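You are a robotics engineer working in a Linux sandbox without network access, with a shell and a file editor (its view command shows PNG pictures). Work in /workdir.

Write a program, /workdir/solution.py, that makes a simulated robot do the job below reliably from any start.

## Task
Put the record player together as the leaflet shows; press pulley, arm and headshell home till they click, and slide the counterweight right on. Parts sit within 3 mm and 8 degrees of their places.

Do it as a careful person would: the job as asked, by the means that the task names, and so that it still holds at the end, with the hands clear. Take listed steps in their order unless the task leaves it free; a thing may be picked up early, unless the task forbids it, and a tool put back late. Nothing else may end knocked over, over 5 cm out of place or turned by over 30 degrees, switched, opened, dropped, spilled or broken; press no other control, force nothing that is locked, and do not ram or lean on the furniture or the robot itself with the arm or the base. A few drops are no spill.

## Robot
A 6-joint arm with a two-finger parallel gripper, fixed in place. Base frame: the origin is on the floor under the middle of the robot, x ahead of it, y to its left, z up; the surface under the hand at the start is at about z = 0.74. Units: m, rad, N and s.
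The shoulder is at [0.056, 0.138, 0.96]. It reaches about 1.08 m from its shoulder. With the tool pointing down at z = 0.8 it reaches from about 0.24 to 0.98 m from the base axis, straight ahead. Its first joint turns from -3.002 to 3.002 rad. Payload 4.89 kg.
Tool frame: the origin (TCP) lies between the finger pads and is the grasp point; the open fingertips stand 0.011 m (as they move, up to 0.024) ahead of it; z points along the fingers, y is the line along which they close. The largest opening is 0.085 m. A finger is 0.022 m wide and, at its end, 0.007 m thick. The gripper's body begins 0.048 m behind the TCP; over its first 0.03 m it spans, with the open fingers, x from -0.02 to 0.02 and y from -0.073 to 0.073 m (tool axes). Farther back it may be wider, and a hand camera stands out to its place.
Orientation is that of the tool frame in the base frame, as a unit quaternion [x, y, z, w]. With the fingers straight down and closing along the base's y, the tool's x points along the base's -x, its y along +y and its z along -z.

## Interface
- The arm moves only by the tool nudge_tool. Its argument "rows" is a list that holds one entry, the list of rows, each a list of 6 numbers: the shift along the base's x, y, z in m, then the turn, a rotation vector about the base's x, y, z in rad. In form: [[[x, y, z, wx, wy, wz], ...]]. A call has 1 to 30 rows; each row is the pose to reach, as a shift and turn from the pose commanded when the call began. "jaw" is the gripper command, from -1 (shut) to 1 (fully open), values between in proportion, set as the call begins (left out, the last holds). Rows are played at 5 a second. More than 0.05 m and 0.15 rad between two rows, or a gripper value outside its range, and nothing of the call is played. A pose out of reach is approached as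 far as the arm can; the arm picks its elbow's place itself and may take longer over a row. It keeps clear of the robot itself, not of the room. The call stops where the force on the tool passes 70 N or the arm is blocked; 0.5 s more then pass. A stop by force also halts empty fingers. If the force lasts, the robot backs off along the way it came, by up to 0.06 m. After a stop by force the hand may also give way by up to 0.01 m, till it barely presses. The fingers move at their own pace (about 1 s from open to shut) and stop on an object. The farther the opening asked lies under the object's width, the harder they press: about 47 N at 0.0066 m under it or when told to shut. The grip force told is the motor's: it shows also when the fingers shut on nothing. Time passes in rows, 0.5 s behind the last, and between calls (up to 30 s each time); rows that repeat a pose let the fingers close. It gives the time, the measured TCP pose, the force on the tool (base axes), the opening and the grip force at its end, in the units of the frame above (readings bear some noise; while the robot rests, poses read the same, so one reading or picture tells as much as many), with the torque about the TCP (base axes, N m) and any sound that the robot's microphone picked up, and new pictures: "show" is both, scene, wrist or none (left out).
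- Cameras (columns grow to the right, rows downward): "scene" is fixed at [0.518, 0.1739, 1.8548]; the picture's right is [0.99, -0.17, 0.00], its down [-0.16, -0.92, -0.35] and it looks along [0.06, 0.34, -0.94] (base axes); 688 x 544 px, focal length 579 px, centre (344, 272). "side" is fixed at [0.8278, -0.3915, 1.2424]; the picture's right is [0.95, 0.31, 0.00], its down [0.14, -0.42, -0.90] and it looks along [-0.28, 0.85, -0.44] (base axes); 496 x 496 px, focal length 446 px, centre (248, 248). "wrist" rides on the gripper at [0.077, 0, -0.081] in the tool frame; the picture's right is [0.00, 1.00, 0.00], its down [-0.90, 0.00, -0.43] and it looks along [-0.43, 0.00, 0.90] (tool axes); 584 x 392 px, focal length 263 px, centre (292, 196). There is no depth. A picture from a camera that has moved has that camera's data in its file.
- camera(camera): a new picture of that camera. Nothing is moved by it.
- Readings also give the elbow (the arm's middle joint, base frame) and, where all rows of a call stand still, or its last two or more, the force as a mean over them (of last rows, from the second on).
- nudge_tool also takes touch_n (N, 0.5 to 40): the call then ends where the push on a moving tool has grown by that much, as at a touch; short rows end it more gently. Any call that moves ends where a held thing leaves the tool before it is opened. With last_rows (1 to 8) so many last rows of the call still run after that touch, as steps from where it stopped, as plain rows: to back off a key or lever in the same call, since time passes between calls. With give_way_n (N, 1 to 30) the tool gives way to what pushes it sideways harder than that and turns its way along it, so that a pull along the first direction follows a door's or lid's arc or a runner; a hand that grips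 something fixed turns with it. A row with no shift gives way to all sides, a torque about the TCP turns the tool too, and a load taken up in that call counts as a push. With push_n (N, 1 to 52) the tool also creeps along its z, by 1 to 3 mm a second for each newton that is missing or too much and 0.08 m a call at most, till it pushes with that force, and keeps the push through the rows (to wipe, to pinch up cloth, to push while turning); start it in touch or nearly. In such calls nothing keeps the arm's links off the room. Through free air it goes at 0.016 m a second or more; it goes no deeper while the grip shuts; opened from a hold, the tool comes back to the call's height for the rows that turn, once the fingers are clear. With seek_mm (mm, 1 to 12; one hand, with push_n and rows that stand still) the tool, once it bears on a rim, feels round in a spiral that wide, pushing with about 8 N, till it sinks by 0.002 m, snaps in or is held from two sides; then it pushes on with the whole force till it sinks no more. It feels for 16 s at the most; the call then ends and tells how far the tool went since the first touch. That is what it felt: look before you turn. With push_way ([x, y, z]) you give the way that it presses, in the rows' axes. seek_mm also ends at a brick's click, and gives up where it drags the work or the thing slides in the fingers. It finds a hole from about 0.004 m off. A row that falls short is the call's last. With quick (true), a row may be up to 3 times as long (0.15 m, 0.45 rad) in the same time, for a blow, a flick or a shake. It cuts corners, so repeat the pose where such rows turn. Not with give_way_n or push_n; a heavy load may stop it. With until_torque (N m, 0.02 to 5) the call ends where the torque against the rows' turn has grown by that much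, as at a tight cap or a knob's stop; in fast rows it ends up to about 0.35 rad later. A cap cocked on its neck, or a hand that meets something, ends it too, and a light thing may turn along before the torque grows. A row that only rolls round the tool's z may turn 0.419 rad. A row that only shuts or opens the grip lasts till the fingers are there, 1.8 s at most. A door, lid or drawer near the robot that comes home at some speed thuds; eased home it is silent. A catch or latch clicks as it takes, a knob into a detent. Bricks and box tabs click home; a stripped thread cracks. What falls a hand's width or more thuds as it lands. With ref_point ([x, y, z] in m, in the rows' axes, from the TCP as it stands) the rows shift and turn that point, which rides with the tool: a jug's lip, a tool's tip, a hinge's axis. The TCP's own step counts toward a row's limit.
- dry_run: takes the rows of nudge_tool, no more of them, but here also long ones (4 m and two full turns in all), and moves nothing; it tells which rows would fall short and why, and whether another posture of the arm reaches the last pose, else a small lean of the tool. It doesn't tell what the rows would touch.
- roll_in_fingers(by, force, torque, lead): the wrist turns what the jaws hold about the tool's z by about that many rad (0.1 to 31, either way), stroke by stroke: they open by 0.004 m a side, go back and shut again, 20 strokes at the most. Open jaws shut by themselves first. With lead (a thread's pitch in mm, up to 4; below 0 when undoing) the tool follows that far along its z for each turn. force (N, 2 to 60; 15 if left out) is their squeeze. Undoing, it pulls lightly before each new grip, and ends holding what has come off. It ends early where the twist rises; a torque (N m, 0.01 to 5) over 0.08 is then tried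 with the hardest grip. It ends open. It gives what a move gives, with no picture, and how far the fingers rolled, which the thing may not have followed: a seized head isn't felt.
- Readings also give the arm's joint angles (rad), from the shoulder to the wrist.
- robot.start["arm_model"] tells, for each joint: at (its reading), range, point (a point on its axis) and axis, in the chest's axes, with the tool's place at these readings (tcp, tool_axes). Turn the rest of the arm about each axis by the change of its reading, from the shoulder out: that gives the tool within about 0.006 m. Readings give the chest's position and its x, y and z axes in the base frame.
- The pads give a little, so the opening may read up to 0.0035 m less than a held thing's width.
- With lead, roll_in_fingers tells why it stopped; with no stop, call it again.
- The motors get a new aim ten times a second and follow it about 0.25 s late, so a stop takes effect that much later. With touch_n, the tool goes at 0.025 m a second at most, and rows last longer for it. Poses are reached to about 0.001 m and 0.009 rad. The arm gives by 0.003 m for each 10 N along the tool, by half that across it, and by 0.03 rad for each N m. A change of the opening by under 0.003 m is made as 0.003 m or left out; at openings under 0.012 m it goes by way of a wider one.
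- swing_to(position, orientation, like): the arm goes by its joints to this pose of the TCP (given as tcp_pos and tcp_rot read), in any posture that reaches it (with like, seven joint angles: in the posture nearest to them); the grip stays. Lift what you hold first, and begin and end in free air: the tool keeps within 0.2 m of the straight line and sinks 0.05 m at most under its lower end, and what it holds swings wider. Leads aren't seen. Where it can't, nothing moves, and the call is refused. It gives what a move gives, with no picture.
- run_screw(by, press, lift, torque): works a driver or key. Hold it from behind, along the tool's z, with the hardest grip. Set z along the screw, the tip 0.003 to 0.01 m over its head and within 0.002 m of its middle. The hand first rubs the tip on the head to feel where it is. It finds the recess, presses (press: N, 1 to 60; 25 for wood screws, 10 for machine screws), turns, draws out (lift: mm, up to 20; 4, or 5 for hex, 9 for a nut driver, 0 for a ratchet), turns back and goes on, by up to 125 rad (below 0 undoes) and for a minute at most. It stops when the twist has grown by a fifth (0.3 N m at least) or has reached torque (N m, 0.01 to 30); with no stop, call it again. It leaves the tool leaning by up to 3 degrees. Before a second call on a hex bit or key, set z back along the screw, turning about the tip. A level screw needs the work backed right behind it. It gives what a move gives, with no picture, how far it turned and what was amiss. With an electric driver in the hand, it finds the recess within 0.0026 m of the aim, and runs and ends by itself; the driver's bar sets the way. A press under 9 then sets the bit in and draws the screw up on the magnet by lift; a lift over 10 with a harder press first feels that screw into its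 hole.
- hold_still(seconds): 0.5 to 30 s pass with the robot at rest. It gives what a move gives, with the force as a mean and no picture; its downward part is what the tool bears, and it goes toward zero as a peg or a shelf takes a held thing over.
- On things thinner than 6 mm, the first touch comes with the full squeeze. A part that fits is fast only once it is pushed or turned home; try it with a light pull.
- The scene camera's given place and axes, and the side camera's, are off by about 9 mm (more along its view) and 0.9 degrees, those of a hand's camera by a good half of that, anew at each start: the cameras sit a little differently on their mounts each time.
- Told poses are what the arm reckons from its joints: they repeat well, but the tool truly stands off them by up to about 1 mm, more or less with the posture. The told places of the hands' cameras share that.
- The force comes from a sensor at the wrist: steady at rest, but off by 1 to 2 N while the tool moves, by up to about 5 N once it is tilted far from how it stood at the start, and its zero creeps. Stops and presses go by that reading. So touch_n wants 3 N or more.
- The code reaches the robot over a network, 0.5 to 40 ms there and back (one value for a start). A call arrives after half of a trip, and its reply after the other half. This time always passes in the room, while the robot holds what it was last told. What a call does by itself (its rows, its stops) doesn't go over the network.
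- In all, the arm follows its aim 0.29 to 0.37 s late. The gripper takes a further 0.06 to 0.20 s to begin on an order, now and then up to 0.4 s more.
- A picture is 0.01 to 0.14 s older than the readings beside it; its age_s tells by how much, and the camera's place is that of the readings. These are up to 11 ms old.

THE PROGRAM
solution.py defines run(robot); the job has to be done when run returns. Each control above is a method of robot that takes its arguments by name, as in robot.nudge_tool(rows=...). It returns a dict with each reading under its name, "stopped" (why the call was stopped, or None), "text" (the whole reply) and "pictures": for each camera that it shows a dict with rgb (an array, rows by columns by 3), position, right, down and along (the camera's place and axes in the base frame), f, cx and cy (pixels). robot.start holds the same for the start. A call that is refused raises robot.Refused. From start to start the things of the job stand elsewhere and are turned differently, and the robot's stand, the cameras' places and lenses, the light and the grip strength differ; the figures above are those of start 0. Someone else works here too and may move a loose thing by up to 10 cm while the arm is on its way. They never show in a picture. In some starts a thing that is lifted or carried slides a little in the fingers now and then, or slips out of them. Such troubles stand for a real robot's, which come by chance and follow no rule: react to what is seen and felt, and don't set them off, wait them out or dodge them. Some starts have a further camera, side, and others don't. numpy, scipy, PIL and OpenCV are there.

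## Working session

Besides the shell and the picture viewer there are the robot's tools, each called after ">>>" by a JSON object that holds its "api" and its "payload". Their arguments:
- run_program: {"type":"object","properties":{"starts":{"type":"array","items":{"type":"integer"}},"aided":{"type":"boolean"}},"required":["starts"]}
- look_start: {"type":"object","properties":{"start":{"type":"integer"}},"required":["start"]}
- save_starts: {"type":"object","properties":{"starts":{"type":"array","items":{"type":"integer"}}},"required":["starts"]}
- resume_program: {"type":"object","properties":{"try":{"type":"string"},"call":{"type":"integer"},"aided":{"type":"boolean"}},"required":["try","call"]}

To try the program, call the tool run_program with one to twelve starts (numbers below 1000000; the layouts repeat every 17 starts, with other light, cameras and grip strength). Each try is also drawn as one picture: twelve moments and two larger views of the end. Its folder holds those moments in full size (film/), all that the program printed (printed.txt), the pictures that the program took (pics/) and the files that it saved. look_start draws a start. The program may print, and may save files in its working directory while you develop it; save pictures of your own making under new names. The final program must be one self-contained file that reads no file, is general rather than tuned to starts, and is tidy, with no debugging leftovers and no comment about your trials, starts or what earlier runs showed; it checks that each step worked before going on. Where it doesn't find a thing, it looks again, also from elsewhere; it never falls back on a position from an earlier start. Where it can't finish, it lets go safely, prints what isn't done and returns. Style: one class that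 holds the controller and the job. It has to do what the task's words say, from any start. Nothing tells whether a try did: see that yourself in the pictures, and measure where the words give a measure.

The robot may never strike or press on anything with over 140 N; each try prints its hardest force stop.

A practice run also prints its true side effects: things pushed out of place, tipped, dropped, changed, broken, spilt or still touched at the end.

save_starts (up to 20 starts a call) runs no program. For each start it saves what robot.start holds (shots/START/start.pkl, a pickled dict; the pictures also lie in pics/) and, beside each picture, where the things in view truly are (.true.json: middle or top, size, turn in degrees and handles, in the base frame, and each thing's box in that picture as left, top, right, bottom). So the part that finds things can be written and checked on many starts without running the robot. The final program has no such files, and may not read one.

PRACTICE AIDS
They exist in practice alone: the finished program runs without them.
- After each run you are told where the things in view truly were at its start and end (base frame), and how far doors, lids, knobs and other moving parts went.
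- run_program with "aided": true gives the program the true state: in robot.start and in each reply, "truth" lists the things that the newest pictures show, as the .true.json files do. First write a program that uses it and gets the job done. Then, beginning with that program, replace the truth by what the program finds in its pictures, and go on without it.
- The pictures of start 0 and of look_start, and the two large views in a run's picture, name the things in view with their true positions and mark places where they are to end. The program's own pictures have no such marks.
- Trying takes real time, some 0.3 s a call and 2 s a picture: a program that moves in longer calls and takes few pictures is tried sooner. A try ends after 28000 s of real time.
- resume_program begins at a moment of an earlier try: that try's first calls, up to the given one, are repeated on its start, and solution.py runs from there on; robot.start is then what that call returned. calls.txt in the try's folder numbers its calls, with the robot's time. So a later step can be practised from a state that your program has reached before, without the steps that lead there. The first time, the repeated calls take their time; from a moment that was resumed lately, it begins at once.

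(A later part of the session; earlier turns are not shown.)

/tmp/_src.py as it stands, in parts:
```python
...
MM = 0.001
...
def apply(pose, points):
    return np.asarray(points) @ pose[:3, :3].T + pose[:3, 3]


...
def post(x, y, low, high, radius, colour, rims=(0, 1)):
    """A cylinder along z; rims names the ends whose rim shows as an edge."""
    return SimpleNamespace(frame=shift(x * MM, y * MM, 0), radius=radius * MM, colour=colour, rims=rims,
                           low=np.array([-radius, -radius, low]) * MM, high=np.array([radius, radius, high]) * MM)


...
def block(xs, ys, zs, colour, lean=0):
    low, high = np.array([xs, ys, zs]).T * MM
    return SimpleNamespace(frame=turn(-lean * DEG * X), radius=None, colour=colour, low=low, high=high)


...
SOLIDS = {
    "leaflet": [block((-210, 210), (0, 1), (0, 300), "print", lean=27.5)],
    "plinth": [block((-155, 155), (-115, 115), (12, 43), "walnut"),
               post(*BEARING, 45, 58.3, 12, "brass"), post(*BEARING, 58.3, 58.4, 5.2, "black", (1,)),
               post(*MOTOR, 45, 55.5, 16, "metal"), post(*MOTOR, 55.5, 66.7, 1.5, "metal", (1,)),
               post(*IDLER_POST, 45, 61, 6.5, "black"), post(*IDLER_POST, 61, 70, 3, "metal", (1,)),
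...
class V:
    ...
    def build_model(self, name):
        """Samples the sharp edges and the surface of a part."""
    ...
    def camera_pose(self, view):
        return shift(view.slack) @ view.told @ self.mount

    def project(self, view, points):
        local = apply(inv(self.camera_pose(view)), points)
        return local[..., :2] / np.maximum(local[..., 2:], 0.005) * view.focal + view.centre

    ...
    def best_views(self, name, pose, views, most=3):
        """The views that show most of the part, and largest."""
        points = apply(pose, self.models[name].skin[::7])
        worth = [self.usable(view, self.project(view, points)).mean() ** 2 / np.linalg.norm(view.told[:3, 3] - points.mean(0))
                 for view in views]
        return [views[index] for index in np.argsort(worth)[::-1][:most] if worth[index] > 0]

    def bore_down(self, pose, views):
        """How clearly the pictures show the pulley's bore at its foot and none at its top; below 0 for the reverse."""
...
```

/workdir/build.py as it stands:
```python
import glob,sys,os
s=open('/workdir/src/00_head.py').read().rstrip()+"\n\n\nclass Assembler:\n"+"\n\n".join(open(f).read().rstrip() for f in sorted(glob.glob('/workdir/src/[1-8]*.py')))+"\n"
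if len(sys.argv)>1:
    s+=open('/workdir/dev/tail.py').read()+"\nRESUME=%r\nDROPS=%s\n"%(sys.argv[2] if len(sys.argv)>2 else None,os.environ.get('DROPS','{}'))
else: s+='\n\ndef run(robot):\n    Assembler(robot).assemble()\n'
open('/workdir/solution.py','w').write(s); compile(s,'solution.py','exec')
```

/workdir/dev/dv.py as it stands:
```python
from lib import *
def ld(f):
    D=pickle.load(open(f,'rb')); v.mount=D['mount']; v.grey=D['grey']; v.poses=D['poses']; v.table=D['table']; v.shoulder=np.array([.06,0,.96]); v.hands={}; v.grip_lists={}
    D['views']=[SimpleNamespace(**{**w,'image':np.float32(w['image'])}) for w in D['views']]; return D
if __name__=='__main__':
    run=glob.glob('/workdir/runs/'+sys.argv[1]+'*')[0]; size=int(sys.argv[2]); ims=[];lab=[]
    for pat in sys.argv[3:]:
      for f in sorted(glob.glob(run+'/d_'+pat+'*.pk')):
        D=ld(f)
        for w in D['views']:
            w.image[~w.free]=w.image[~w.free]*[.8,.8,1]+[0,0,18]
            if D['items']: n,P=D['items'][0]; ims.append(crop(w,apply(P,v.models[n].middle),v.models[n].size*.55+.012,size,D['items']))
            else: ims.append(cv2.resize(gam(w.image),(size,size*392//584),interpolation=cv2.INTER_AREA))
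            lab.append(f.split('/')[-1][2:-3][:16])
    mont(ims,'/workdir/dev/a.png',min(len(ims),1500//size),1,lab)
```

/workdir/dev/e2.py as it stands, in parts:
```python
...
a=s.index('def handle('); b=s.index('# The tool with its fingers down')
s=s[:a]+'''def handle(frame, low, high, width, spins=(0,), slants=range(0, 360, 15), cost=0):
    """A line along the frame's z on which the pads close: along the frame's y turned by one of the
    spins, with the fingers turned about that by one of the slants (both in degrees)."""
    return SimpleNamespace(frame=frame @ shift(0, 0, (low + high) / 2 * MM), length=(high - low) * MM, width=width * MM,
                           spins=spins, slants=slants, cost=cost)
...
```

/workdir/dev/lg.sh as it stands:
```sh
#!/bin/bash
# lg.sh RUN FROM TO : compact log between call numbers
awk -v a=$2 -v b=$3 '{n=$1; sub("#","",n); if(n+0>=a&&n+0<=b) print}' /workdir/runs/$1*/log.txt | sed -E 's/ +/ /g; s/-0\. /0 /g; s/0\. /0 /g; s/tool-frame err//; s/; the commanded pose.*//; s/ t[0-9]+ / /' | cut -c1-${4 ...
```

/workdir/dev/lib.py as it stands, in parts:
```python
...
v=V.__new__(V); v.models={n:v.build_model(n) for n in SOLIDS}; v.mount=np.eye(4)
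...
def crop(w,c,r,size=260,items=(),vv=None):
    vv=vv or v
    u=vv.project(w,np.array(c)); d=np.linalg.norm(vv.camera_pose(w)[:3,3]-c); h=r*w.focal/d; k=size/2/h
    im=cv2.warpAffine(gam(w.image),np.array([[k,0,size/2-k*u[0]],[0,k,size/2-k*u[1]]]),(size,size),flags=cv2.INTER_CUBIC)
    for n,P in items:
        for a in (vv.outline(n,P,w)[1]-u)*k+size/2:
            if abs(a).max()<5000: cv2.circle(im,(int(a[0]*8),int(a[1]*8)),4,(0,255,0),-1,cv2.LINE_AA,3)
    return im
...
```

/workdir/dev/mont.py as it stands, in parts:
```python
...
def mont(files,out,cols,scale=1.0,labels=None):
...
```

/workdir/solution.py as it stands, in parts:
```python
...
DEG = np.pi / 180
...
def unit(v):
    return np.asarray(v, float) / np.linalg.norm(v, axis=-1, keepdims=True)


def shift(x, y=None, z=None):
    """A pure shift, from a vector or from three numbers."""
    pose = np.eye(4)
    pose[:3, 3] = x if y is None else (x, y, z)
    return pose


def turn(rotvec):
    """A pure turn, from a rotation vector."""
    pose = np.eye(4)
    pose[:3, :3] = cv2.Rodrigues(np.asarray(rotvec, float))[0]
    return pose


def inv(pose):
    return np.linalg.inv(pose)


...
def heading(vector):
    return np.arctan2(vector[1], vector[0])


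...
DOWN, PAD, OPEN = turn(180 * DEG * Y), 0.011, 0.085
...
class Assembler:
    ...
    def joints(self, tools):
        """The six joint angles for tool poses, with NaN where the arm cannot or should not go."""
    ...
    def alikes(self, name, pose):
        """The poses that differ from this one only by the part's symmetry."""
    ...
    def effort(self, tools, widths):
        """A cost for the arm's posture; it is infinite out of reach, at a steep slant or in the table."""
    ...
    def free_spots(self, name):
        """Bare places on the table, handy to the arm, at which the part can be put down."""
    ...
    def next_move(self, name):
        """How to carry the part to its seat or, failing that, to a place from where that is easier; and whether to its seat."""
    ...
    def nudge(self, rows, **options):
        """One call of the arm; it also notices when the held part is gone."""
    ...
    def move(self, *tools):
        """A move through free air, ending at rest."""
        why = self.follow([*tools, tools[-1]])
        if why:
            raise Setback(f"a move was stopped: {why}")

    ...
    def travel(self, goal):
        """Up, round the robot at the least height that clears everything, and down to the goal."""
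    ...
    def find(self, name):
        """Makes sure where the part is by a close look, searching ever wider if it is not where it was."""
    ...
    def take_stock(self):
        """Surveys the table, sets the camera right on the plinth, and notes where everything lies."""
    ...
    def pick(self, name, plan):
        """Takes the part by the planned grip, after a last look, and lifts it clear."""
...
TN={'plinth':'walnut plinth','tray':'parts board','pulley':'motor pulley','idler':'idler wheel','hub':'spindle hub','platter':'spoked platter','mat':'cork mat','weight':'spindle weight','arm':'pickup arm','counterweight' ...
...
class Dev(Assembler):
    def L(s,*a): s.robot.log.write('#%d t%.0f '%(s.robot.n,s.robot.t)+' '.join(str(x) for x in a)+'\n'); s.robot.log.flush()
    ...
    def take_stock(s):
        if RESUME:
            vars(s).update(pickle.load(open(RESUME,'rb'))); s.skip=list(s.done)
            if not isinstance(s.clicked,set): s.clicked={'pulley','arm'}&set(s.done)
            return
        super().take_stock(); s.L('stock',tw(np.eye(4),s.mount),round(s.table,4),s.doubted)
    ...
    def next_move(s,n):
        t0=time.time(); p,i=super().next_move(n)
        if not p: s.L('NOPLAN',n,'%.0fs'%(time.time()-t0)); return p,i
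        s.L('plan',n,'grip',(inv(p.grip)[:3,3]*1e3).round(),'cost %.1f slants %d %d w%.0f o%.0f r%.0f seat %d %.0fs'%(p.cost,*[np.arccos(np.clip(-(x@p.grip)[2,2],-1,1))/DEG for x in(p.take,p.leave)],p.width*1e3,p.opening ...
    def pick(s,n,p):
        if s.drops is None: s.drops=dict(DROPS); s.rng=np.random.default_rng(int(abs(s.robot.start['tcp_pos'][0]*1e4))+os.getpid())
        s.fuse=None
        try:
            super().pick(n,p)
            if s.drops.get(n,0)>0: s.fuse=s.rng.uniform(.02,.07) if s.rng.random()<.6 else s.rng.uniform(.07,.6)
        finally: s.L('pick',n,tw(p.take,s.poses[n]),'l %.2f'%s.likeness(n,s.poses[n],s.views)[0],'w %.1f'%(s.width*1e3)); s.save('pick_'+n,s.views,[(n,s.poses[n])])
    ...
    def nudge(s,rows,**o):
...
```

```bash
cd /workdir; dev/lg.sh 014 226 322 150; echo; dev/lg.sh 014 422 528 150
```

```text
#239 inspect hub 0.73 [774. 511.7 759.1] up [-0.81, 0.03, -0.58] truth d[0 0.7 2.1] tilt 124
#239 plan hub grip [-21. 0 19.] cost 2.4 slants 38 45 w42 o52 r58 seat 0 11s
#246 creep short 0.4 [-1. 1.8 0.2]
#248 pick hub [0 0 0 0 0 0.] l 0.60 w 41.5
 #249 {} n22 p[777. 346.4 841.9] F[ 0 0.7 -0.9] w10.9 stopped in row 10: the held thing left the tool
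 #250 {'seconds': 1.0} n0 p[777.4 346. 842.1] F[ 0.2 0.9 -0.6] w0.0 
#250 SETBACK the hub slipped out of the fingers
#258 inspect hub 0.14 [797.2 363.2 770.7] up [-0.8, 0.02, -0.6] truth d[191.2 -98.8 13.7] tilt 124
#272 inspect hub 0.66 [605.5 462.7 758.6] up [-0.82, 0.06, -0.57] truth d[-0.5 0.7 1.6] tilt 124
#272 plan hub grip [14. 0 26.] cost 3.2 slants 57 30 w42 o58 r58 seat 0 11s
#280 creep short 0.2 [ 0.1 -2.2 1.5]
#282 pick hub [0 0 0 0 0 0.] l 0.88 w 41.5
#284 inhand 0.31 [ 0.7 0.4 4.3 0 -4.5 -0.1]  was[-0.5 0.5 -3.7] now[ 0.8 0.9 -1.4] tilt 42 est 41
#285 creep short 3.9 [-0.7 1.2 0.1]
#294 inspect hub 0.86 [608.8 -57.8 762.3] up [-0.69, 0.12, 0.72] truth d[0.8 0.2 0.3] tilt 46
#294 plan hub grip [ 5. 0 35.] cost 1.0 slants 29 14 w42 o58 r58 seat 1 6s
#301 creep short -0.4 [ 0.2 -0.4 0.1]
#303 pick hub [0 0 0 0 0 0.] l 0.95 w 41.2
#310 inhand 0.53 [-0.2 0.6 0.4 -0.1 0.4 0 ]  was[-0.2 0.8 -1.2] now[-0.6 1.4 -0.7] tilt 1 est 0
#310 base plinth 0.81 [ 0.1 0.2 0.1 0 0 -0.2] 
#313 creep short 3.7 [-0.5 1.5 -0.1]
#320 inspect hub 1.03 [450.2 470.7 812.4] up [0.0, 0.0, 1.0] truth d[ 0.2 0.7 -0.6] tilt 0 misfit [-1.4 0.2 0 ]
#320 base plinth 0.87 [ 0 -0.3 -0.1 0 0 0 ] then misfit [-1.3 0.1 0 ]

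#429 inspect weight 0.81 [675.2 556.8 764.6] up [0.47, 0.82, -0.32] truth d[-0.8 0.8 0.6] tilt 109
#429 plan weight grip [19. 0 32.] cost 3.3 slants 50 59 w38 o54 r54 seat 1 3s
#437 creep short 0.1 [ 1.3 1.5 -0.2]
#439 pick weight [0 0 0 0 0 0.] l 0.69 w 37.5
#446 inhand 0.59 [ 2. 1.3 2.4 -0.3 0.1 1. ]  was[-2.4 -0.9 -1.6] now[-0.3 0.1 0.9] tilt 2 est 1
#446 base plinth 0.28 [-0.1 0 -0.1 0 0 0 ] 
#449 creep short 2.5 [-1.9 0.8 -2.1]
#456 inspect weight 0.80 [449.8 469.9 844.8] up [0.0, -0.0, 1.0] truth d[-0.2 0.9 0.8] tilt 0 misfit [-0.4 0.1 0 ]
#456 base plinth 0.78 [ 0 0 0 0 0 -0.1] then misfit [-0.4 0.1 0 ]
#461 inspect arm 0.89 [809.1 177.7 755.6] up [1.0, -0.04, 0.06] truth d[0.1 1.7 1.6] tilt 90
#461 plan arm grip [76. 0 24.] cost 7.0 slants 26 59 w8 o12 r24 seat 1 3s
#469 creep short -0.1 [ 0.5 0.2 -0.2]
#472 pick arm [0 0 0 0 0 0.] l 0.79 w 12.1
#472 SETBACK the fingers did not close on the arm as they should
#481 inspect arm 0.82 [807.5 173.8 753.3] up [1.0, -0.01, -0.0] truth d[-0.5 0.8 -0.7] tilt 90
#481 plan arm grip [29. 0 22.] cost 4.6 slants 30 59 w9 o19 r25 seat 1 2s
#488 creep short -0.0 [ 0.5 -0.1 -0.4]
#491 pick arm [0 0 0 0 0 0.] l 0.86 w 18.9
#491 SETBACK the fingers did not close on the arm as they should
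#497 inspect arm 0.88 [807.5 175.6 754.3] up [1.0, -0.01, 0.04] truth d[0.5 2.6 0.3] tilt 90
#497 plan arm grip [41. 0 19.] cost 4.3 slants 27 59 w9 o13 r25 seat 1 3s
#504 creep short -0.4 [-0.5 -0.7 0.1]
#506 pick arm [0 0 0 0 0 0.] l 0.84 w 9.9
#512 inhand 0.92 [0 -0.4 0.5 0.4 -0.3 -0.2]  was[ 0.7 1.6 -0.8] now[ 0.6 1. -0.1] tilt 2 est 1
#512 base plinth 0.60 [-0.4 -0.2 -0.3 0 0 0.3] 
#515 creep short 3.9 [-1.8 0 1.3]
#517 creep short 0.2 [-1.7 -0.3 -0.4]
#518 creep short 0.7 [-2. -0.6 -0.1]
#525 inspect arm 1.00 [382.8 315.2 835. ] up [-0.04, 0.05, 1.0] truth d[-0.2 0.2 2. ] tilt 4 misfit [ 1.4 1.1 30.3]
#525 base plinth 0.74 [ 1. 0.3 0.1 0 0 -0.3] then misfit [ 1.3 1.5 30.6]
#525 plan arm grip [0 0 14.] cost 0.2 slants 3 0 w26 o42 r42 seat 1 1s
```

```bash
cd /workdir/dev; export OMP_NUM_THREADS=1 OPENBLAS_NUM_THREADS=1; python3 dv.py 014 210 039_insp 106_insp 472_pick 491_pick 446_base
```

```text
(no output)
```

View /workdir/dev/a.png

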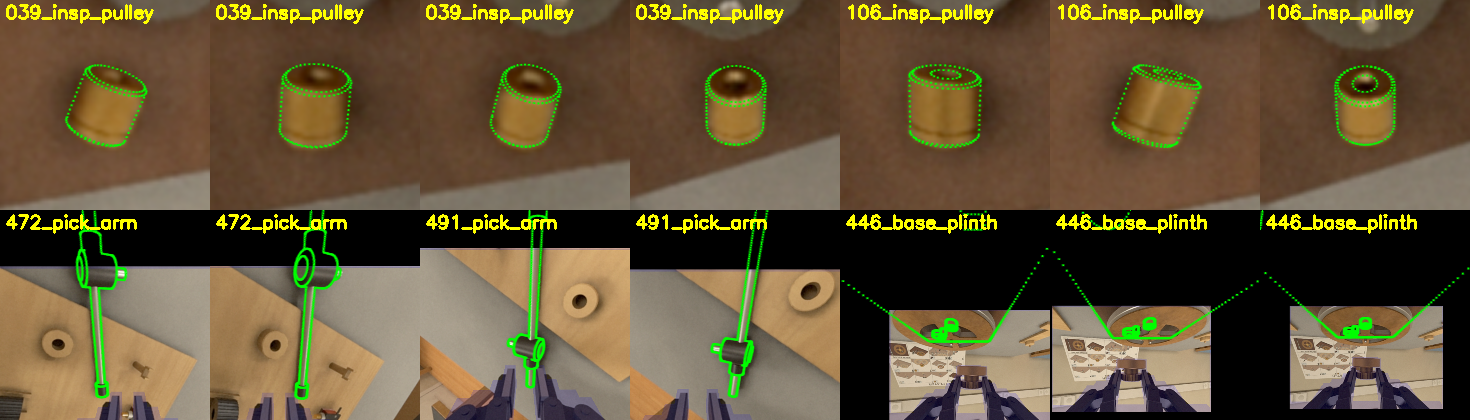

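```bash
cd /workdir; ls runs/014_start39/state*counter* | head -2; sed -n '1,3p' runs/014_start39/calls.txt; tail -1 runs/014_start39/calls.txt; cat > dev/x1.py <<'E'

def _asm(s):
    s.take_stock(); n='counterweight'; s.drops={}; s.rng=None
    for step,h in ((.02,.05),(.04,.05),(.01,.1),(.02,.1)):
        s.find(n); p,_=s.next_move(n); s.pick(n,p)
        spot=np.array([.52,-.02,s.table]); way=np.array([0,-1.,0])
        T=shift(spot+(h+.015)*Z)@turn(0*Z)@DOWN; T=T@shift(-inv(s.grip)[:3,3])
        s.travel(T); s.held=None
        s.nudge([np.r_[way*step*(k+1),0,0,0] for k in range(4)],jaw=0.3)
        s.L('released',step,h,spot)
        for k in range(5):
            s.robot.camera(camera='scene'); s.robot.camera(camera='wrist'); s.L('pos',s.robot.truth[TN[n]]['centre'],s.robot.truth[TN[n]]['tilt']); s.robot.hold_still(seconds=.7)
        s.move(shift(.08*Z)@s.tool)
        s.poses[n]=shift(s.robot.truth[TN[n]]['centre'])@turn(90*DEG*Y)
Dev.assemble=_asm
E
python3 build.py dev $(ls /workdir/runs/014_start39/state*counter* | head -1); cat dev/x1.py >> solution.py
```

```text
runs/014_start39/state_565_counterweight.pk
runs/014_start39/state_585_counterweight.pk
1 5.1 s nudge_tool
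2 6.9 s nudge_tool
3 6.9 s camera
741 1497.7 s nudge_tool
```

>>> {"api": "resume_program", "payload": {"try": "014_start39", "call": 682, "aided": true}}

```text
start 39: the program crashed; ended at 1412 s after 70 calls; force stops 2, the hardest at 70 N; side effects: tt counter on the floor; picture: runs/015_start39/film.png
truly, at the start (base frame, m): walnut plinth middle [0.43, 0.436, 0.793], turned -121.0 degrees; spoked platter middle [0.115, 0.648, 0.775], turned -43.0 degrees; cork mat middle [0.263, 0.805, 0.771], turned -43.0 degrees; spindle hub middle [0.724, 0.326, 0.777], turned 138.0 degrees; idler wheel middle [0.623, 0.28, 0.763], turned -55.0 degrees; spindle weight middle [0.688, 0.522, 0.757], turned -87.0 degrees; counterweight middle [0.794, 0.307, 0.766], turned -55.0 degrees; motor pulley middle [0.549, 0.306, 0.747], turned -75.0 degrees; pickup arm middle [0.809, 0.176, 0.754], turned -31.0 degrees; headshell middle [0.668, 0.212, 0.759], turned -55.0 degrees
truly, at the end (base frame, m): walnut plinth middle [0.43, 0.436, 0.793], turned -121.0 degrees; spoked platter middle [0.115, 0.648, 0.775], turned -43.0 degrees; cork mat middle [0.263, 0.805, 0.771], turned -43.0 degrees; spindle hub middle [0.754, 0.33, 0.777], turned 141.0 degrees; idler wheel middle [0.643, 0.285, 0.763], turned -16.0 degrees; spindle weight middle [0.688, 0.522, 0.757], turned -87.0 degrees; counterweight middle [-0.405, 1.987, 0.009], turned -131.0 degrees; motor pulley middle [0.546, 0.493, 0.793], turned -30.0 degrees; pickup arm middle [0.813, 0.181, 0.754], turned -38.0 degrees; headshell middle [0.687, 0.217, 0.759], turned -56.0 degrees
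Traceback (most recent call last):
  File "solution.py", line 1712, in run
    try: d.assemble()
         ~~~~~~~~~~^^
  File "solution.py", line 1721, in _asm
    s.find(n); p,_=s.next_move(n); s.pick(n,p)
    ~~~~~~^^^
  File "solution.py", line 1210, in find
    if self.confirm(name, [(last, 1)]):
       ~~~~~~~~~~~~^^^^^^^^^^^^^^^^^^^
  File "solution.py", line 1229, in confirm
    pose, likeness, views = self.inspect(name, rough)
                            ~~~~~~~~~~~~^^^^^^^^^^^^^
  File "solution.py", line 1665, in inspect
    P,l,W=super().inspect(n,place); s.L('inspect',n,'%.2f'%l,apply(P,s.models[n].middle)*1e3,'up',P[2,:3].round(2).tolist(),s.terr(n,P),*(['misfit',np.array(s.misfit(n,P))*[1e3,1e3,57.3]] if n in SEATS and SEATS[n].on in s.poses and s.misfit(n,P)[1]<.02 else [])); s.save('insp_'+n,W,[(n,P)]); return P,l,W
          ~~~~~~~~~~~~~~~^^^^^^^^^
  File "solution.py", line 1158, in inspect
    views = self.look_from(tools[:2])
  File "solution.py", line 1651, in look_from
    s.views=super().look_from(tools); return s.views
            ~~~~~~~~~~~~~~~~~^^^^^^^
  File "solution.py", line 1138, in look_from
    self.travel(tool)
    ~~~~~~~~~~~^^^^^^
  File "solution.py", line 1056, in travel
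    raise Setback("the place is out of reach")
<run_path>.Setback: the place is out of reach
```

```bash
cd /workdir; dev/lg.sh 015 0 100 160
```

```text
#8 inspect counterweight 0.90 [813.5 311.8 767.2] up [0.0, -1.0, 0.0] truth d[-0.5 0.8 1.2] tilt 90
#8 plan counterweight grip [ 0 0 17.] cost 0.1 slants 0 0 w30 o46 r46 seat 1 2s
#15 creep short 0.7 [-0.2 0.8 -0.5]
#17 pick counterweight [0 0 0 0 0 0.] l 0.94 w 30.1
#19 released 0.02 0.05 [ 0.5 0 0.7]
#21 pos [0.553, -0.04, 0.749] 0
 #22 {'seconds': 0.7} n0 p[ 519.8 -100.5 823.6] F[-0.6 0.2 -0.5] w56.1 
#24 pos [0.553, -0.04, 0.749] 0
 #25 {'seconds': 0.7} n0 p[ 519.8 -100.5 823.6] F[-0.4 0.4 -0.6] w56.1 
#27 pos [0.553, -0.04, 0.749] 0
 #28 {'seconds': 0.7} n0 p[ 519.8 -100.5 823.6] F[-0.6 0.3 -0.6] w56.1 
#30 pos [0.553, -0.04, 0.749] 0
 #31 {'seconds': 0.7} n0 p[ 519.8 -100.5 823.6] F[-0.5 0.3 -0.5] w56.1 
#33 pos [0.553, -0.04, 0.749] 0
 #34 {'seconds': 0.7} n0 p[ 519.8 -100.5 823.6] F[-0.7 0.2 -0.6] w56.1 
#42 inspect counterweight 0.83 [553.6 -39.5 750.3] up [0.0, 0.0, 1.0] truth d[0.6 0.5 1.3] tilt 0
#42 plan counterweight grip [ 6. 0 19.] cost 2.6 slants 30 59 w30 o46 r46 seat 1 2s
#49 creep short -0.2 [-0.5 1.5 0.1]
#51 pick counterweight [0 0 0 0 0 0.] l 0.97 w 30.1
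 #53 {} n4 p[ 526.1 -179.3 825.1] F[-0.1 0 -0.3] w55.2 heard: thud, thud
#53 released 0.04 0.05 [ 0.5 0 0.7]
#55 pos [-0.052, 0.97, 0.015] 90
 #56 {'seconds': 0.7} n0 p[ 526. -179.3 825. ] F[-0.3 0.1 -0.4] w55.2 
#58 pos [-0.23, 1.648, 0.015] 90
 #59 {'seconds': 0.7} n0 p[ 526. -179.3 825. ] F[-0.1 0 -0.1] w55.2 
#61 pos [-0.405, 1.987, 0.009] 0
 #62 {'seconds': 0.7} n0 p[ 526. -179.3 825. ] F[-0.1 0.1 -0.4] w55.2 
#64 pos [-0.405, 1.987, 0.009] 0
 #65 {'seconds': 0.7} n0 p[ 526. -179.3 825. ] F[ 0 0.2 -0.2] w55.2 
#67 pos [-0.405, 1.987, 0.009] 0
 #68 {'seconds': 0.7} n0 p[ 526. -179.3 825. ] F[-0.3 -0.1 -0.1] w55.2 
#70 END ['pulley', 'idler', 'hub', 'platter', 'mat', 'weight', 'arm'] real 81 {'nudge_tool': (30, 48), 'camera': (30, 21), 'hold_still': (10, 7)}
```

```bash
cd /workdir; ls runs/013_start37/state*counter* | head -1; cat > dev/x1.py <<'E'

def _asm(s):
    s.take_stock(); n='counterweight'; s.drops={}; s.rng=None
    spot=s.free_spots(n)[0]; s.L('spot',spot*1e3,'plinth',s.poses['plinth'][:3,3]*1e3)
    way=unit((s.poses['plinth'][:3,3]-spot)*[1,1,0]); T0=shift(spot)@turn((heading(way)+np.pi/2)*Z)@DOWN
    if not np.isfinite(s.joints(T0)[0]) or abs(s.joints(T0)[5])>1.6: T0=T0@turn(np.pi*Z)
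    for step,h in ((0,.015),(.005,.015),(.01,.015),(0,.03),(.01,.03),(.02,.015),(0,.05),(.01,.05),(0,.1),(0,.1)):
        s.find(n); p,_=s.next_move(n); s.pick(n,p)
        P=shift(spot+(h+.015)*Z)@turn((heading(way)+np.pi/2)*Z)@turn(90*DEG*Y)
        c=np.array([a@s.grip for Q in (P,P@turn(np.pi*X)) for a in s.alikes(n,Q)]); T=c[s.effort(c,.03).argmin()]
        s.travel(T); s.held=None
        s.nudge([np.r_[way*step*(k+1),0,0,0] for k in range(3)],jaw=1)
        o=[]
        for k in range(4):
            s.robot.camera(camera='scene'); o.append((round(s.robot.t,1),((np.array(s.robot.truth[TN[n]]['centre'])-spot)@np.c_[way,np.cross(Z,way)]*1e3).round().tolist(),s.robot.truth[TN[n]]['tilt'])); s.robot.r.hold_still(seconds=1); s.robot.t+=1
        s.L('released',step,h,o)
        s.move(shift(.08*Z)@s.tool)
        s.poses[n]=shift(s.robot.truth[TN[n]]['centre'])@turn(90*DEG*Y)
Dev.assemble=_asm
E
python3 build.py dev $(ls /workdir/runs/013_start37/state*counter* | head -1); cat dev/x1.py >> solution.py
```

```text
runs/013_start37/state_299_counterweight.pk
```

>>> {"api": "resume_program", "payload": {"try": "013_start37", "call": 299, "aided": true}}

```text
start 37: the program ran to its end; ended at 982 s after 279 calls; force stops 0; side effects: none; picture: runs/016_start37/film.png
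truly, at the start (base frame, m): walnut plinth middle [0.584, -0.01, 0.793], turned 6.0 degrees; spoked platter middle [0.643, 0.294, 0.775], turned -84.0 degrees; cork mat middle [0.858, 0.318, 0.771], turned -84.0 degrees; spindle hub middle [0.842, -0.388, 0.767], turned 158.0 degrees; idler wheel middle [0.591, -0.286, 0.763], turned -97.0 degrees; spindle weight middle [0.716, -0.202, 0.757], turned 44.0 degrees; counterweight middle [0.736, -0.378, 0.766], turned -97.0 degrees; motor pulley middle [0.536, -0.25, 0.757], turned 7.0 degrees; pickup arm middle [0.663, -0.46, 0.758], turned -87.0 degrees; headshell middle [0.579, -0.367, 0.759], turned -97.0 degrees; parts board middle [0.637, -0.367, 0.762], turned -97.0 degrees
truly, at the end (base frame, m): walnut plinth middle [0.584, -0.01, 0.793], turned 6.0 degrees; spoked platter middle [0.544, -0.014, 0.819], turned -174.0 degrees; cork mat middle [0.544, -0.014, 0.825], turned -174.0 degrees; spindle hub middle [0.544, -0.014, 0.813], turned 164.0 degrees; idler wheel middle [0.512, 0.013, 0.806], turned -97.0 degrees; spindle weight middle [0.544, -0.014, 0.844], turned 55.0 degrees; counterweight middle [0.575, 0.464, 0.749], turned -37.0 degrees; motor pulley middle [0.491, 0.03, 0.805], turned 44.0 degrees; pickup arm middle [0.689, 0.019, 0.834], turned 5.0 degrees; headshell middle [0.579, -0.367, 0.759], turned -96.0 degrees; peg stand middle [0.75, 0.306, 0.76], turned -84.0 degrees
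```

```bash
cd /workdir; grep -E "released|spot|plan" runs/016*/log.txt | cut -c1-220
```

```text
#0 t0 spot [462.7 417.2 739.8] plinth [583.1 -10.2 739.7]
#5 t584 plan counterweight grip [ 0.  0. 17.] cost 0.2 slants 0 0 w30 o46 r46 seat 1 2s
#21 t614 released 0 0.015 [(610.4, [-0.0, 1.0], 90), (611.4, [-0.0, 1.0], 90), (612.4, [-0.0, 1.0], 90), (613.4, [-0.0, 1.0], 90)]
#29 t627 plan counterweight grip [ 0.  0. 17.] cost 0.2 slants 0 0 w30 o46 r46 seat 1 1s
#44 t651 released 0.005 0.015 [(646.7, [7.0, 2.0], 90), (647.7, [7.0, 2.0], 90), (648.7, [7.0, 2.0], 90), (649.7, [7.0, 2.0], 90)]
#52 t663 plan counterweight grip [-0.  0. 17.] cost 0.2 slants 0 0 w30 o46 r46 seat 1 1s
#67 t687 released 0.01 0.015 [(682.9, [1.0, -0.0], 90), (683.9, [1.0, -0.0], 90), (684.9, [1.0, -0.0], 90), (685.9, [1.0, -0.0], 90)]
#73 t697 plan counterweight grip [ 0.  0. 17.] cost 0.2 slants 0 0 w30 o46 r46 seat 1 1s
#88 t720 released 0 0.03 [(716.3, [-1.0, 0.0], 90), (717.3, [-1.0, 0.0], 90), (718.3, [-1.0, 0.0], 90), (719.3, [-1.0, 0.0], 90)]
#96 t733 plan counterweight grip [ 0.  0. 17.] cost 0.2 slants 0 0 w30 o46 r46 seat 1 1s
#111 t756 released 0.01 0.03 [(751.9, [2.0, 33.0], 0), (752.9, [2.0, 33.0], 0), (753.9, [2.0, 33.0], 0), (754.9, [2.0, 33.0], 0)]
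#119 t768 plan counterweight grip [-6.  0. 19.] cost 2.6 slants 44 45 w30 o46 r46 seat 1 1s
#134 t795 released 0.02 0.015 [(791.2, [3.0, 29.0], 0), (792.2, [3.0, 29.0], 0), (793.2, [3.0, 29.0], 0), (794.2, [3.0, 29.0], 0)]
#142 t808 plan counterweight grip [-6.  0. 19.] cost 2.6 slants 44 45 w30 o46 r46 seat 1 2s
#157 t836 released 0 0.05 [(832.0, [-1.0, 0.0], 90), (833.0, [-1.0, 0.0], 90), (834.0, [-1.0, 0.0], 90), (835.0, [-1.0, 0.0], 90)]
#177 t870 plan counterweight grip [-6.  0. 19.] cost 2.6 slants 44 45 w30 o46 r46 seat 1 2s
#192 t897 released 0.01 0.05 [(892.8, [-5.0, 113.0], 0), (893.8, [-5.0, 113.0], 0), (894.8, [-5.0, 113.0], 0), (895.8, [-5.0, 113.0], 0)]
#200 t910 plan counterweight grip [-6.  0. 19.] cost 2.6 slants 44 45 w30 o46 r46 seat 1 2s
#215 t938 released 0 0.1 [(933.5, [-17.0, 134.0], 180), (934.5, [-17.0, 134.0], 180), (935.5, [-17.0, 134.0], 180), (936.5, [-17.0, 134.0], 180)]
#223 t951 plan counterweight grip [-6.  0. 19.] cost 2.6 slants 45 45 w30 o46 r46 seat 1 2s
#238 t978 released 0 0.1 [(974.3, [-15.0, 121.0], 0), (975.3, [-15.0, 121.0], 0), (976.3, [-15.0, 121.0], 0), (977.3, [-15.0, 121.0], 0)]
```

```bash
cd /workdir/dev; export OMP_NUM_THREADS=1 OPENBLAS_NUM_THREADS=1; ls ../runs/013_start44/*headshell* ../runs/013_start44/d_*count* ../runs/013_start45/d_*headsh*| cut -d/ -f3,4 | tr '\n' ' '; cat > t9.py <<'E'
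from dv import *
ims=[]
for f in ('013_start44/d_698_insp','013_start44/d_712_insp','013_start44/d_656_insp'):
    D=ld(glob.glob('/workdir/runs/'+f+'*')[0]); T=D['poses']['tray']
    for w in D['views'][:2]: ims.append(crop(w,apply(T,[0,0.01,.01]),.15,500,[('tray',T)]))
mont(ims,'a.png',3,1)
E
python3 t9.py
```

```text
013_start44/d_045_insp_headshell.pk 013_start44/d_656_insp_counterweight.pk 013_start44/d_665_pick_counterweight.pk 013_start44/d_672_hand_counterweight.pk 013_start44/d_686_insp_counterweight.pk 013_start44/d_698_insp_headshell.pk 013_start44/d_712_insp_headshell.pk 013_start44/d_721_pick_headshell.pk 013_start44/d_728_hand_headshell.pk 013_start44/d_739_insp_headshell.pk 013_start44/d_788_insp_counterweight.pk 013_start44/state_691_headshell.pk 013_start44/state_733_headshell.pk 013_start45/d_046_insp_headshell.pk 013_start45/d_400_insp_headshell.pk 013_start45/d_409_pick_headshell.pk 013_start45/d_416_hand_headshell.pk 013_start45/d_429_insp_headshell.pk 
```

View /workdir/dev/a.png

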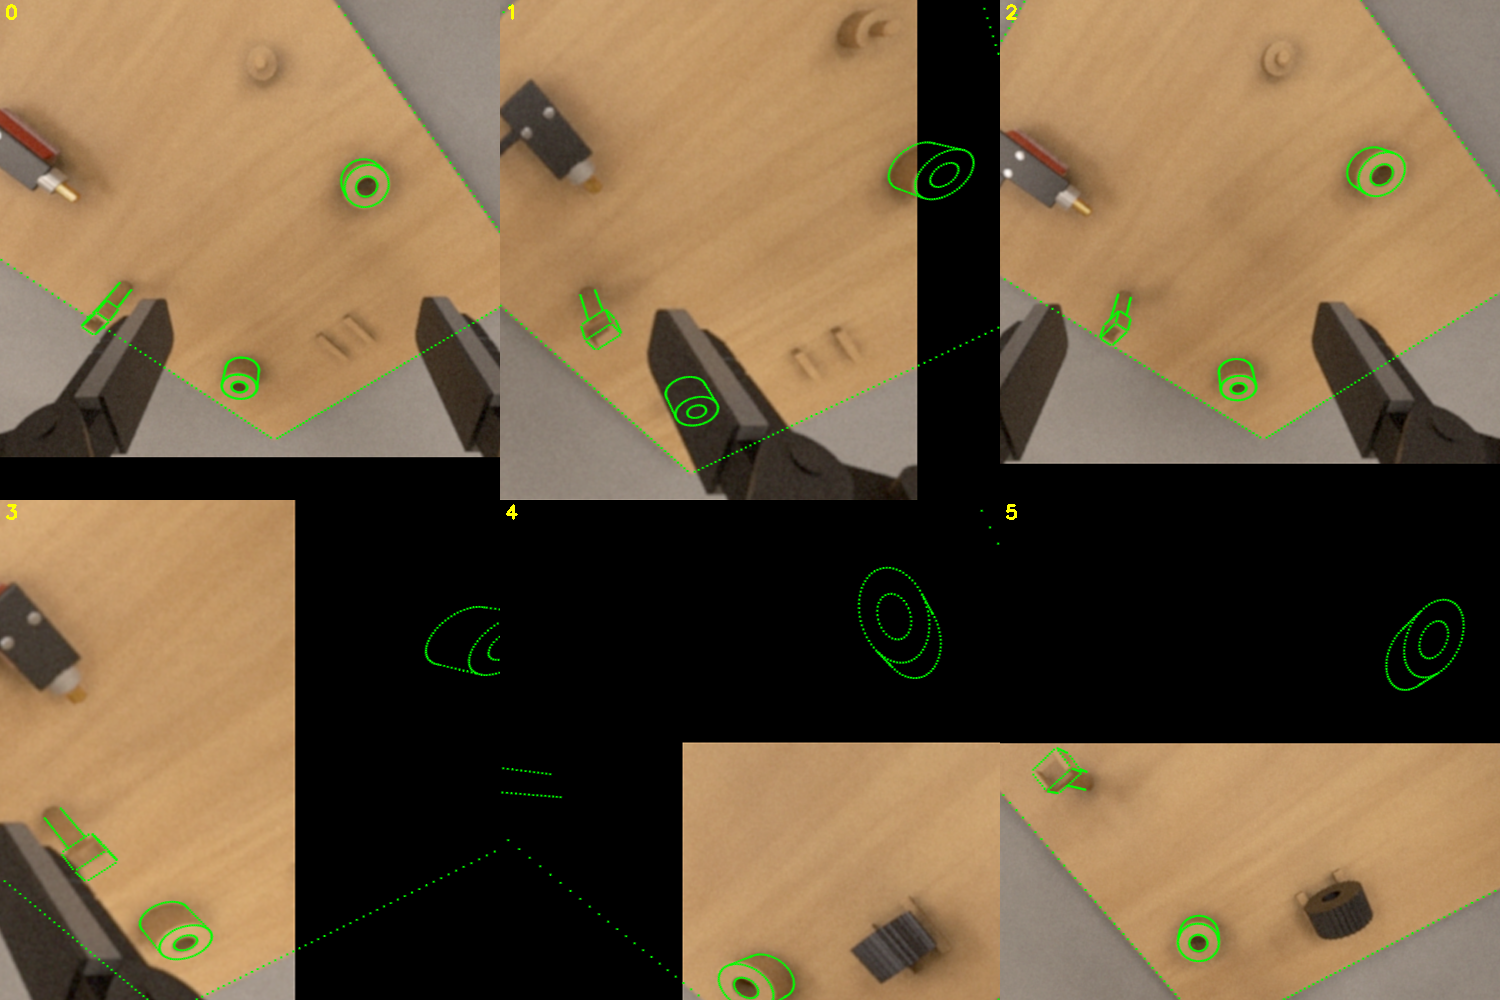

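```bash
cd /workdir/dev; export OMP_NUM_THREADS=1 OPENBLAS_NUM_THREADS=1; cat > t9.py <<'E'
from dv import *
T=shift(.655,.215,.74)@turn(8*DEG*Z)
SOLIDS['stand']=[block((-140,140),(-20,20),(0,10),'wood'),block((-15,15),(-75,75),(0,10),'wood'),post(108,0,10,30,15,'wood'),post(-108,0,10,30,15,'wood'),post(108,0,30,41,3,'wood'),post(-108,0,30,41,3,'wood')]
v.models['stand']=v.build_model('stand')
ims=[]
for f in ('013_start38/d_479_surv',):
    D=ld(glob.glob('/workdir/runs/'+f+'*')[0])
    for w in v.best_views('stand',T,D['views'],2): ims.append(crop(w,apply(T,[0,0,.01]),.17,700,[('stand',T)]))
mont(ims,'a.png',2,1)
E
python3 t9.py
```

```text
(no output)
```

View /workdir/dev/a.png

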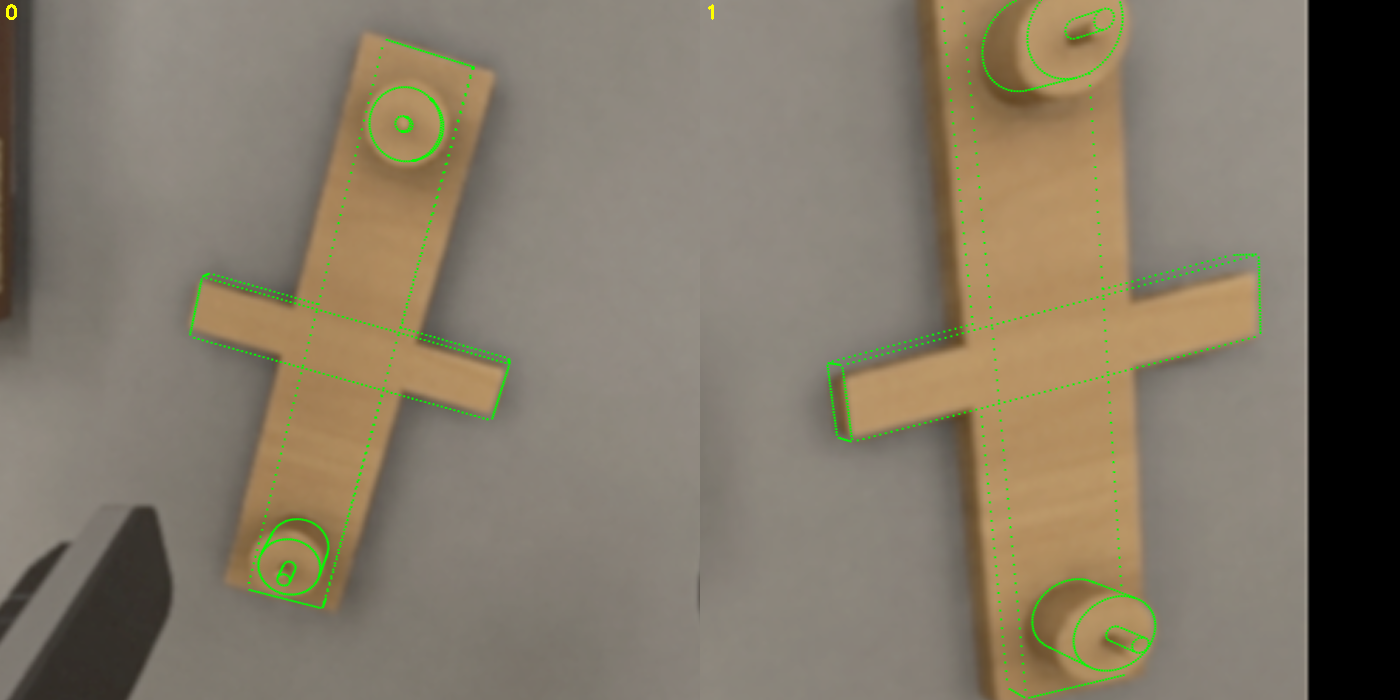

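```bash
cd /workdir/dev; export OMP_NUM_THREADS=1 OPENBLAS_NUM_THREADS=1; cat > t9.py <<'E'
from dv import *
np.set_printoptions(precision=0,linewidth=200)
zs=np.arange(1,13.6,.5)*MM
def prof(P,w):
    eye=apply(inv(P),v.camera_pose(w)[:3,3]); a=heading(eye)+np.array([-.6,-.3,0,.3,.6])
    pts=np.stack(np.broadcast_arrays(7*MM*np.cos(a)[:,None],7*MM*np.sin(a)[:,None],zs[None]),-1)
    g=np.log(cv2.remap(w.image[...,1],np.float32(v.project(w,apply(P,pts))),None,cv2.INTER_CUBIC)+4).mean(0)
    return np.hypot(*unit(eye)[:2]),g
print(' '*38,zs[3:-3]*1e4)
for f in sorted(glob.glob('/workdir/runs/01[0134]*/d_*insp_pulley*')):
    D=ld(f); n,P=D['items'][0]; t=D['truth'].get(TN[n])
    if not t or np.linalg.norm(apply(P,v.models[n].middle)-t['centre'])>.0035 or not (t['tilt']>20 or 'start37' in f): continue
    S=[];Wt=[]
    for w in D['views']:
        side,g=prof(P,w); S.append(((g[6:]+g[:-6])/2-g[3:-3])*100); Wt.append(side**2)
    print(f[14:-15],'%3d %5.2f w%.1f'%(t['tilt'],v.bore_down(P,D['views']),sum(Wt)),np.average(S,0,Wt))
E
python3 t9.py
```

```text
                                       [ 25.  30.  35.  40.  45.  50.  55.  60.  65.  70.  75.  80.  85.  90.  95. 100. 105. 110. 115. 120.]
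010_start5/d_046 180 -0.60 w0.2 [13. 12.  6. -1. -4. -4. -3. -2. -1.  0.  0. -0. -1. -2. -2.  1.  6. 12. 15. 14.]
010_start5/d_084 180 -0.59 w0.2 [16. 17. 12.  4. -0. -1.  2.  3.  3.  1. -1. -3. -5. -3.  2. 10. 21. 30. 35. 26.]
010_start5/d_149  90  0.00 w0.8 [ 19.   3.  -8.  -7.  -1.   1.   1.   1.   0.  -0.  -0.   1.  -0.  -1.  -1.   1.   2.  -2. -10. -19.]
010_start5/d_170  90 -0.08 w0.7 [20. 19.  3. -9. -9. -3. -0. -0. -1. -0.  0.  1.  0. -0. -0. -0. -1.  1.  5.  9.]
010_start5/d_199  90  0.02 w0.7 [ 26.  19.  -1. -13. -10.  -1.   1.   0.  -1.  -1.  -1.  -0.   0.   1.   0.  -0.  -0.   2.  10.  14.]
010_start5/d_228  90  0.01 w0.7 [ 31.  27.   0. -16. -13.  -1.   2.   1.  -0.   0.   0.  -0.  -1.  -0.  -0.  -1.  -1.   2.   9.  13.]
010_start5/d_256  90 -0.03 w0.7 [ 28.  22.   1. -14. -12.  -2.   1.   1.   0.   0.   0.  -1.  -1.  -0.   0.  -0.  -0.   2.   7.  10.]
010_start5/d_285  90 -0.01 w0.7 [ 30.  30.   3. -15. -16.  -4.   0.   1.   0.  -0.  -0.  -0.  -0.  -0.  -0.   0.   1.   1.   4.   7.]
010_start5/d_314  90 -0.00 w0.7 [ 29.  27.   3. -15. -14.  -4.   1.   1.   0.   0.   0.   0.   0.   0.  -0.  -1.  -1.   1.   7.  11.]
010_start5/d_352  90  0.06 w0.7 [ 36.  17.  -7. -19.  -9.  -1.   2.   1.   0.  -0.  -1.  -1.  -1.  -0.   0.   0.   0.   3.   8.   8.]
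011_start22/d_045 180  1.18 w0.4 [ 3.  2.  1. -0. -1. -1. -0. -0. -1. -2. -3. -4. -4. -2.  2.  7. 11. 12. 10.  6.]
011_start22/d_069  90  0.16 w0.5 [  4.   2.   1.  -0.  -1.  -0.  -0.   0.   0.   0.   1.   1.  -1.  -5.  -7.  -2.   9.  13.   4. -10.]
013_start37/d_052   0  0.47 w0.4 [ 7.  7.  6.  4.  2.  1. -0. -1. -1. -0.  0.  0.  1.  2.  3.  3.  2. -2. -5. -4.]
013_start37/d_077   0  0.47 w0.4 [ -1.  -1.  -0.  -0.  -1.  -1.  -1.  -1.  -0.   2.   6.  10.  11.   8.   1.  -7. -11.  -6.   4.  14.]
013_start37/d_090   0  0.47 w0.4 [  6.   4.   3.   2.   1.   1.  -0.  -1.  -1.   0.   3.   7.  11.  13.   8.  -5. -18. -21.  -7.  14.]
013_start38/d_084 180  1.08 w0.4 [ 5.  4.  2.  1.  0.  0. -0. -0. -1. -1. -1. -0.  1.  3.  4.  5.  5.  4.  3.  1.]
013_start38/d_113  90  0.38 w3.2 [-2. -0.  0.  0.  0.  0.  0.  0. -0. -0. -0. -1. -3. -5. -4.  1.  8. 12.  8. -2.]
013_start39/d_048 180  1.10 w0.5 [ 7.  4.  1. -0. -1. -1. -0.  0.  0. -0. -1. -2. -2. -2. -1.  2.  5.  8.  9.  7.]
013_start39/d_073  90  0.52 w3.2 [ -2.  -0.   1.   1.   0.  -0.   0.   0.   0.  -0.  -0.   1.  -1.  -6. -12.  -5.  12.  25.  15.  -5.]
013_start39/d_111  90  0.27 w3.2 [ -1.   1.   0.  -0.   0.   1.   1.   1.   0.  -0.  -1.  -0.  -2.  -7. -12.  -6.  11.  23.  14. -12.]
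013_start39/d_126  90  0.55 w3.2 [ -3.   1.   2.   1.  -1.  -1.  -0.  -0.   0.  -0.   1.   1.  -1.  -7. -13.  -8.  10.  25.  14. -17.]
013_start39/d_141  90  0.63 w3.2 [ -1.   1.   2.   0.  -1.  -0.  -0.   0.  -0.   0.   1.   0.  -2.  -9. -13.  -3.  17.  26.   8. -23.]
013_start44/d_163  90  0.24 w3.1 [-6. -1.  0.  0.  1.  1.  1.  0.  0. -0. -0.  0. -1. -3. -7. -5.  5. 13. 10. -2.]
013_start44/d_172  90  0.26 w3.1 [-5. -1.  0.  0.  1.  0.  0. -0. -1. -1. -0.  0. -0. -4. -6. -1.  7. 12.  6. -5.]
014_start39/d_007  90  0.76 w0.5 [ 1.  1.  1. -1. -0.  1.  5.  7.  8.  8.  8.  7.  4.  3. -1. -4. -7. -7. -6. -4.]
014_start39/d_039  90 -0.12 w2.7 [ 6. 15. 11. -0. -7. -7. -4. -1.  0.  1.  1.  0.  0. -0.  0.  0.  1.  0.  0. -1.]
014_start39/d_106  90  0.36 w2.4 [  0.   1.   1.   0.   1.   1.   1.  -1.  -1.   0.   1.  -0.  -3.  -8. -11.  -1.  16.  25.   8. -16.]
```

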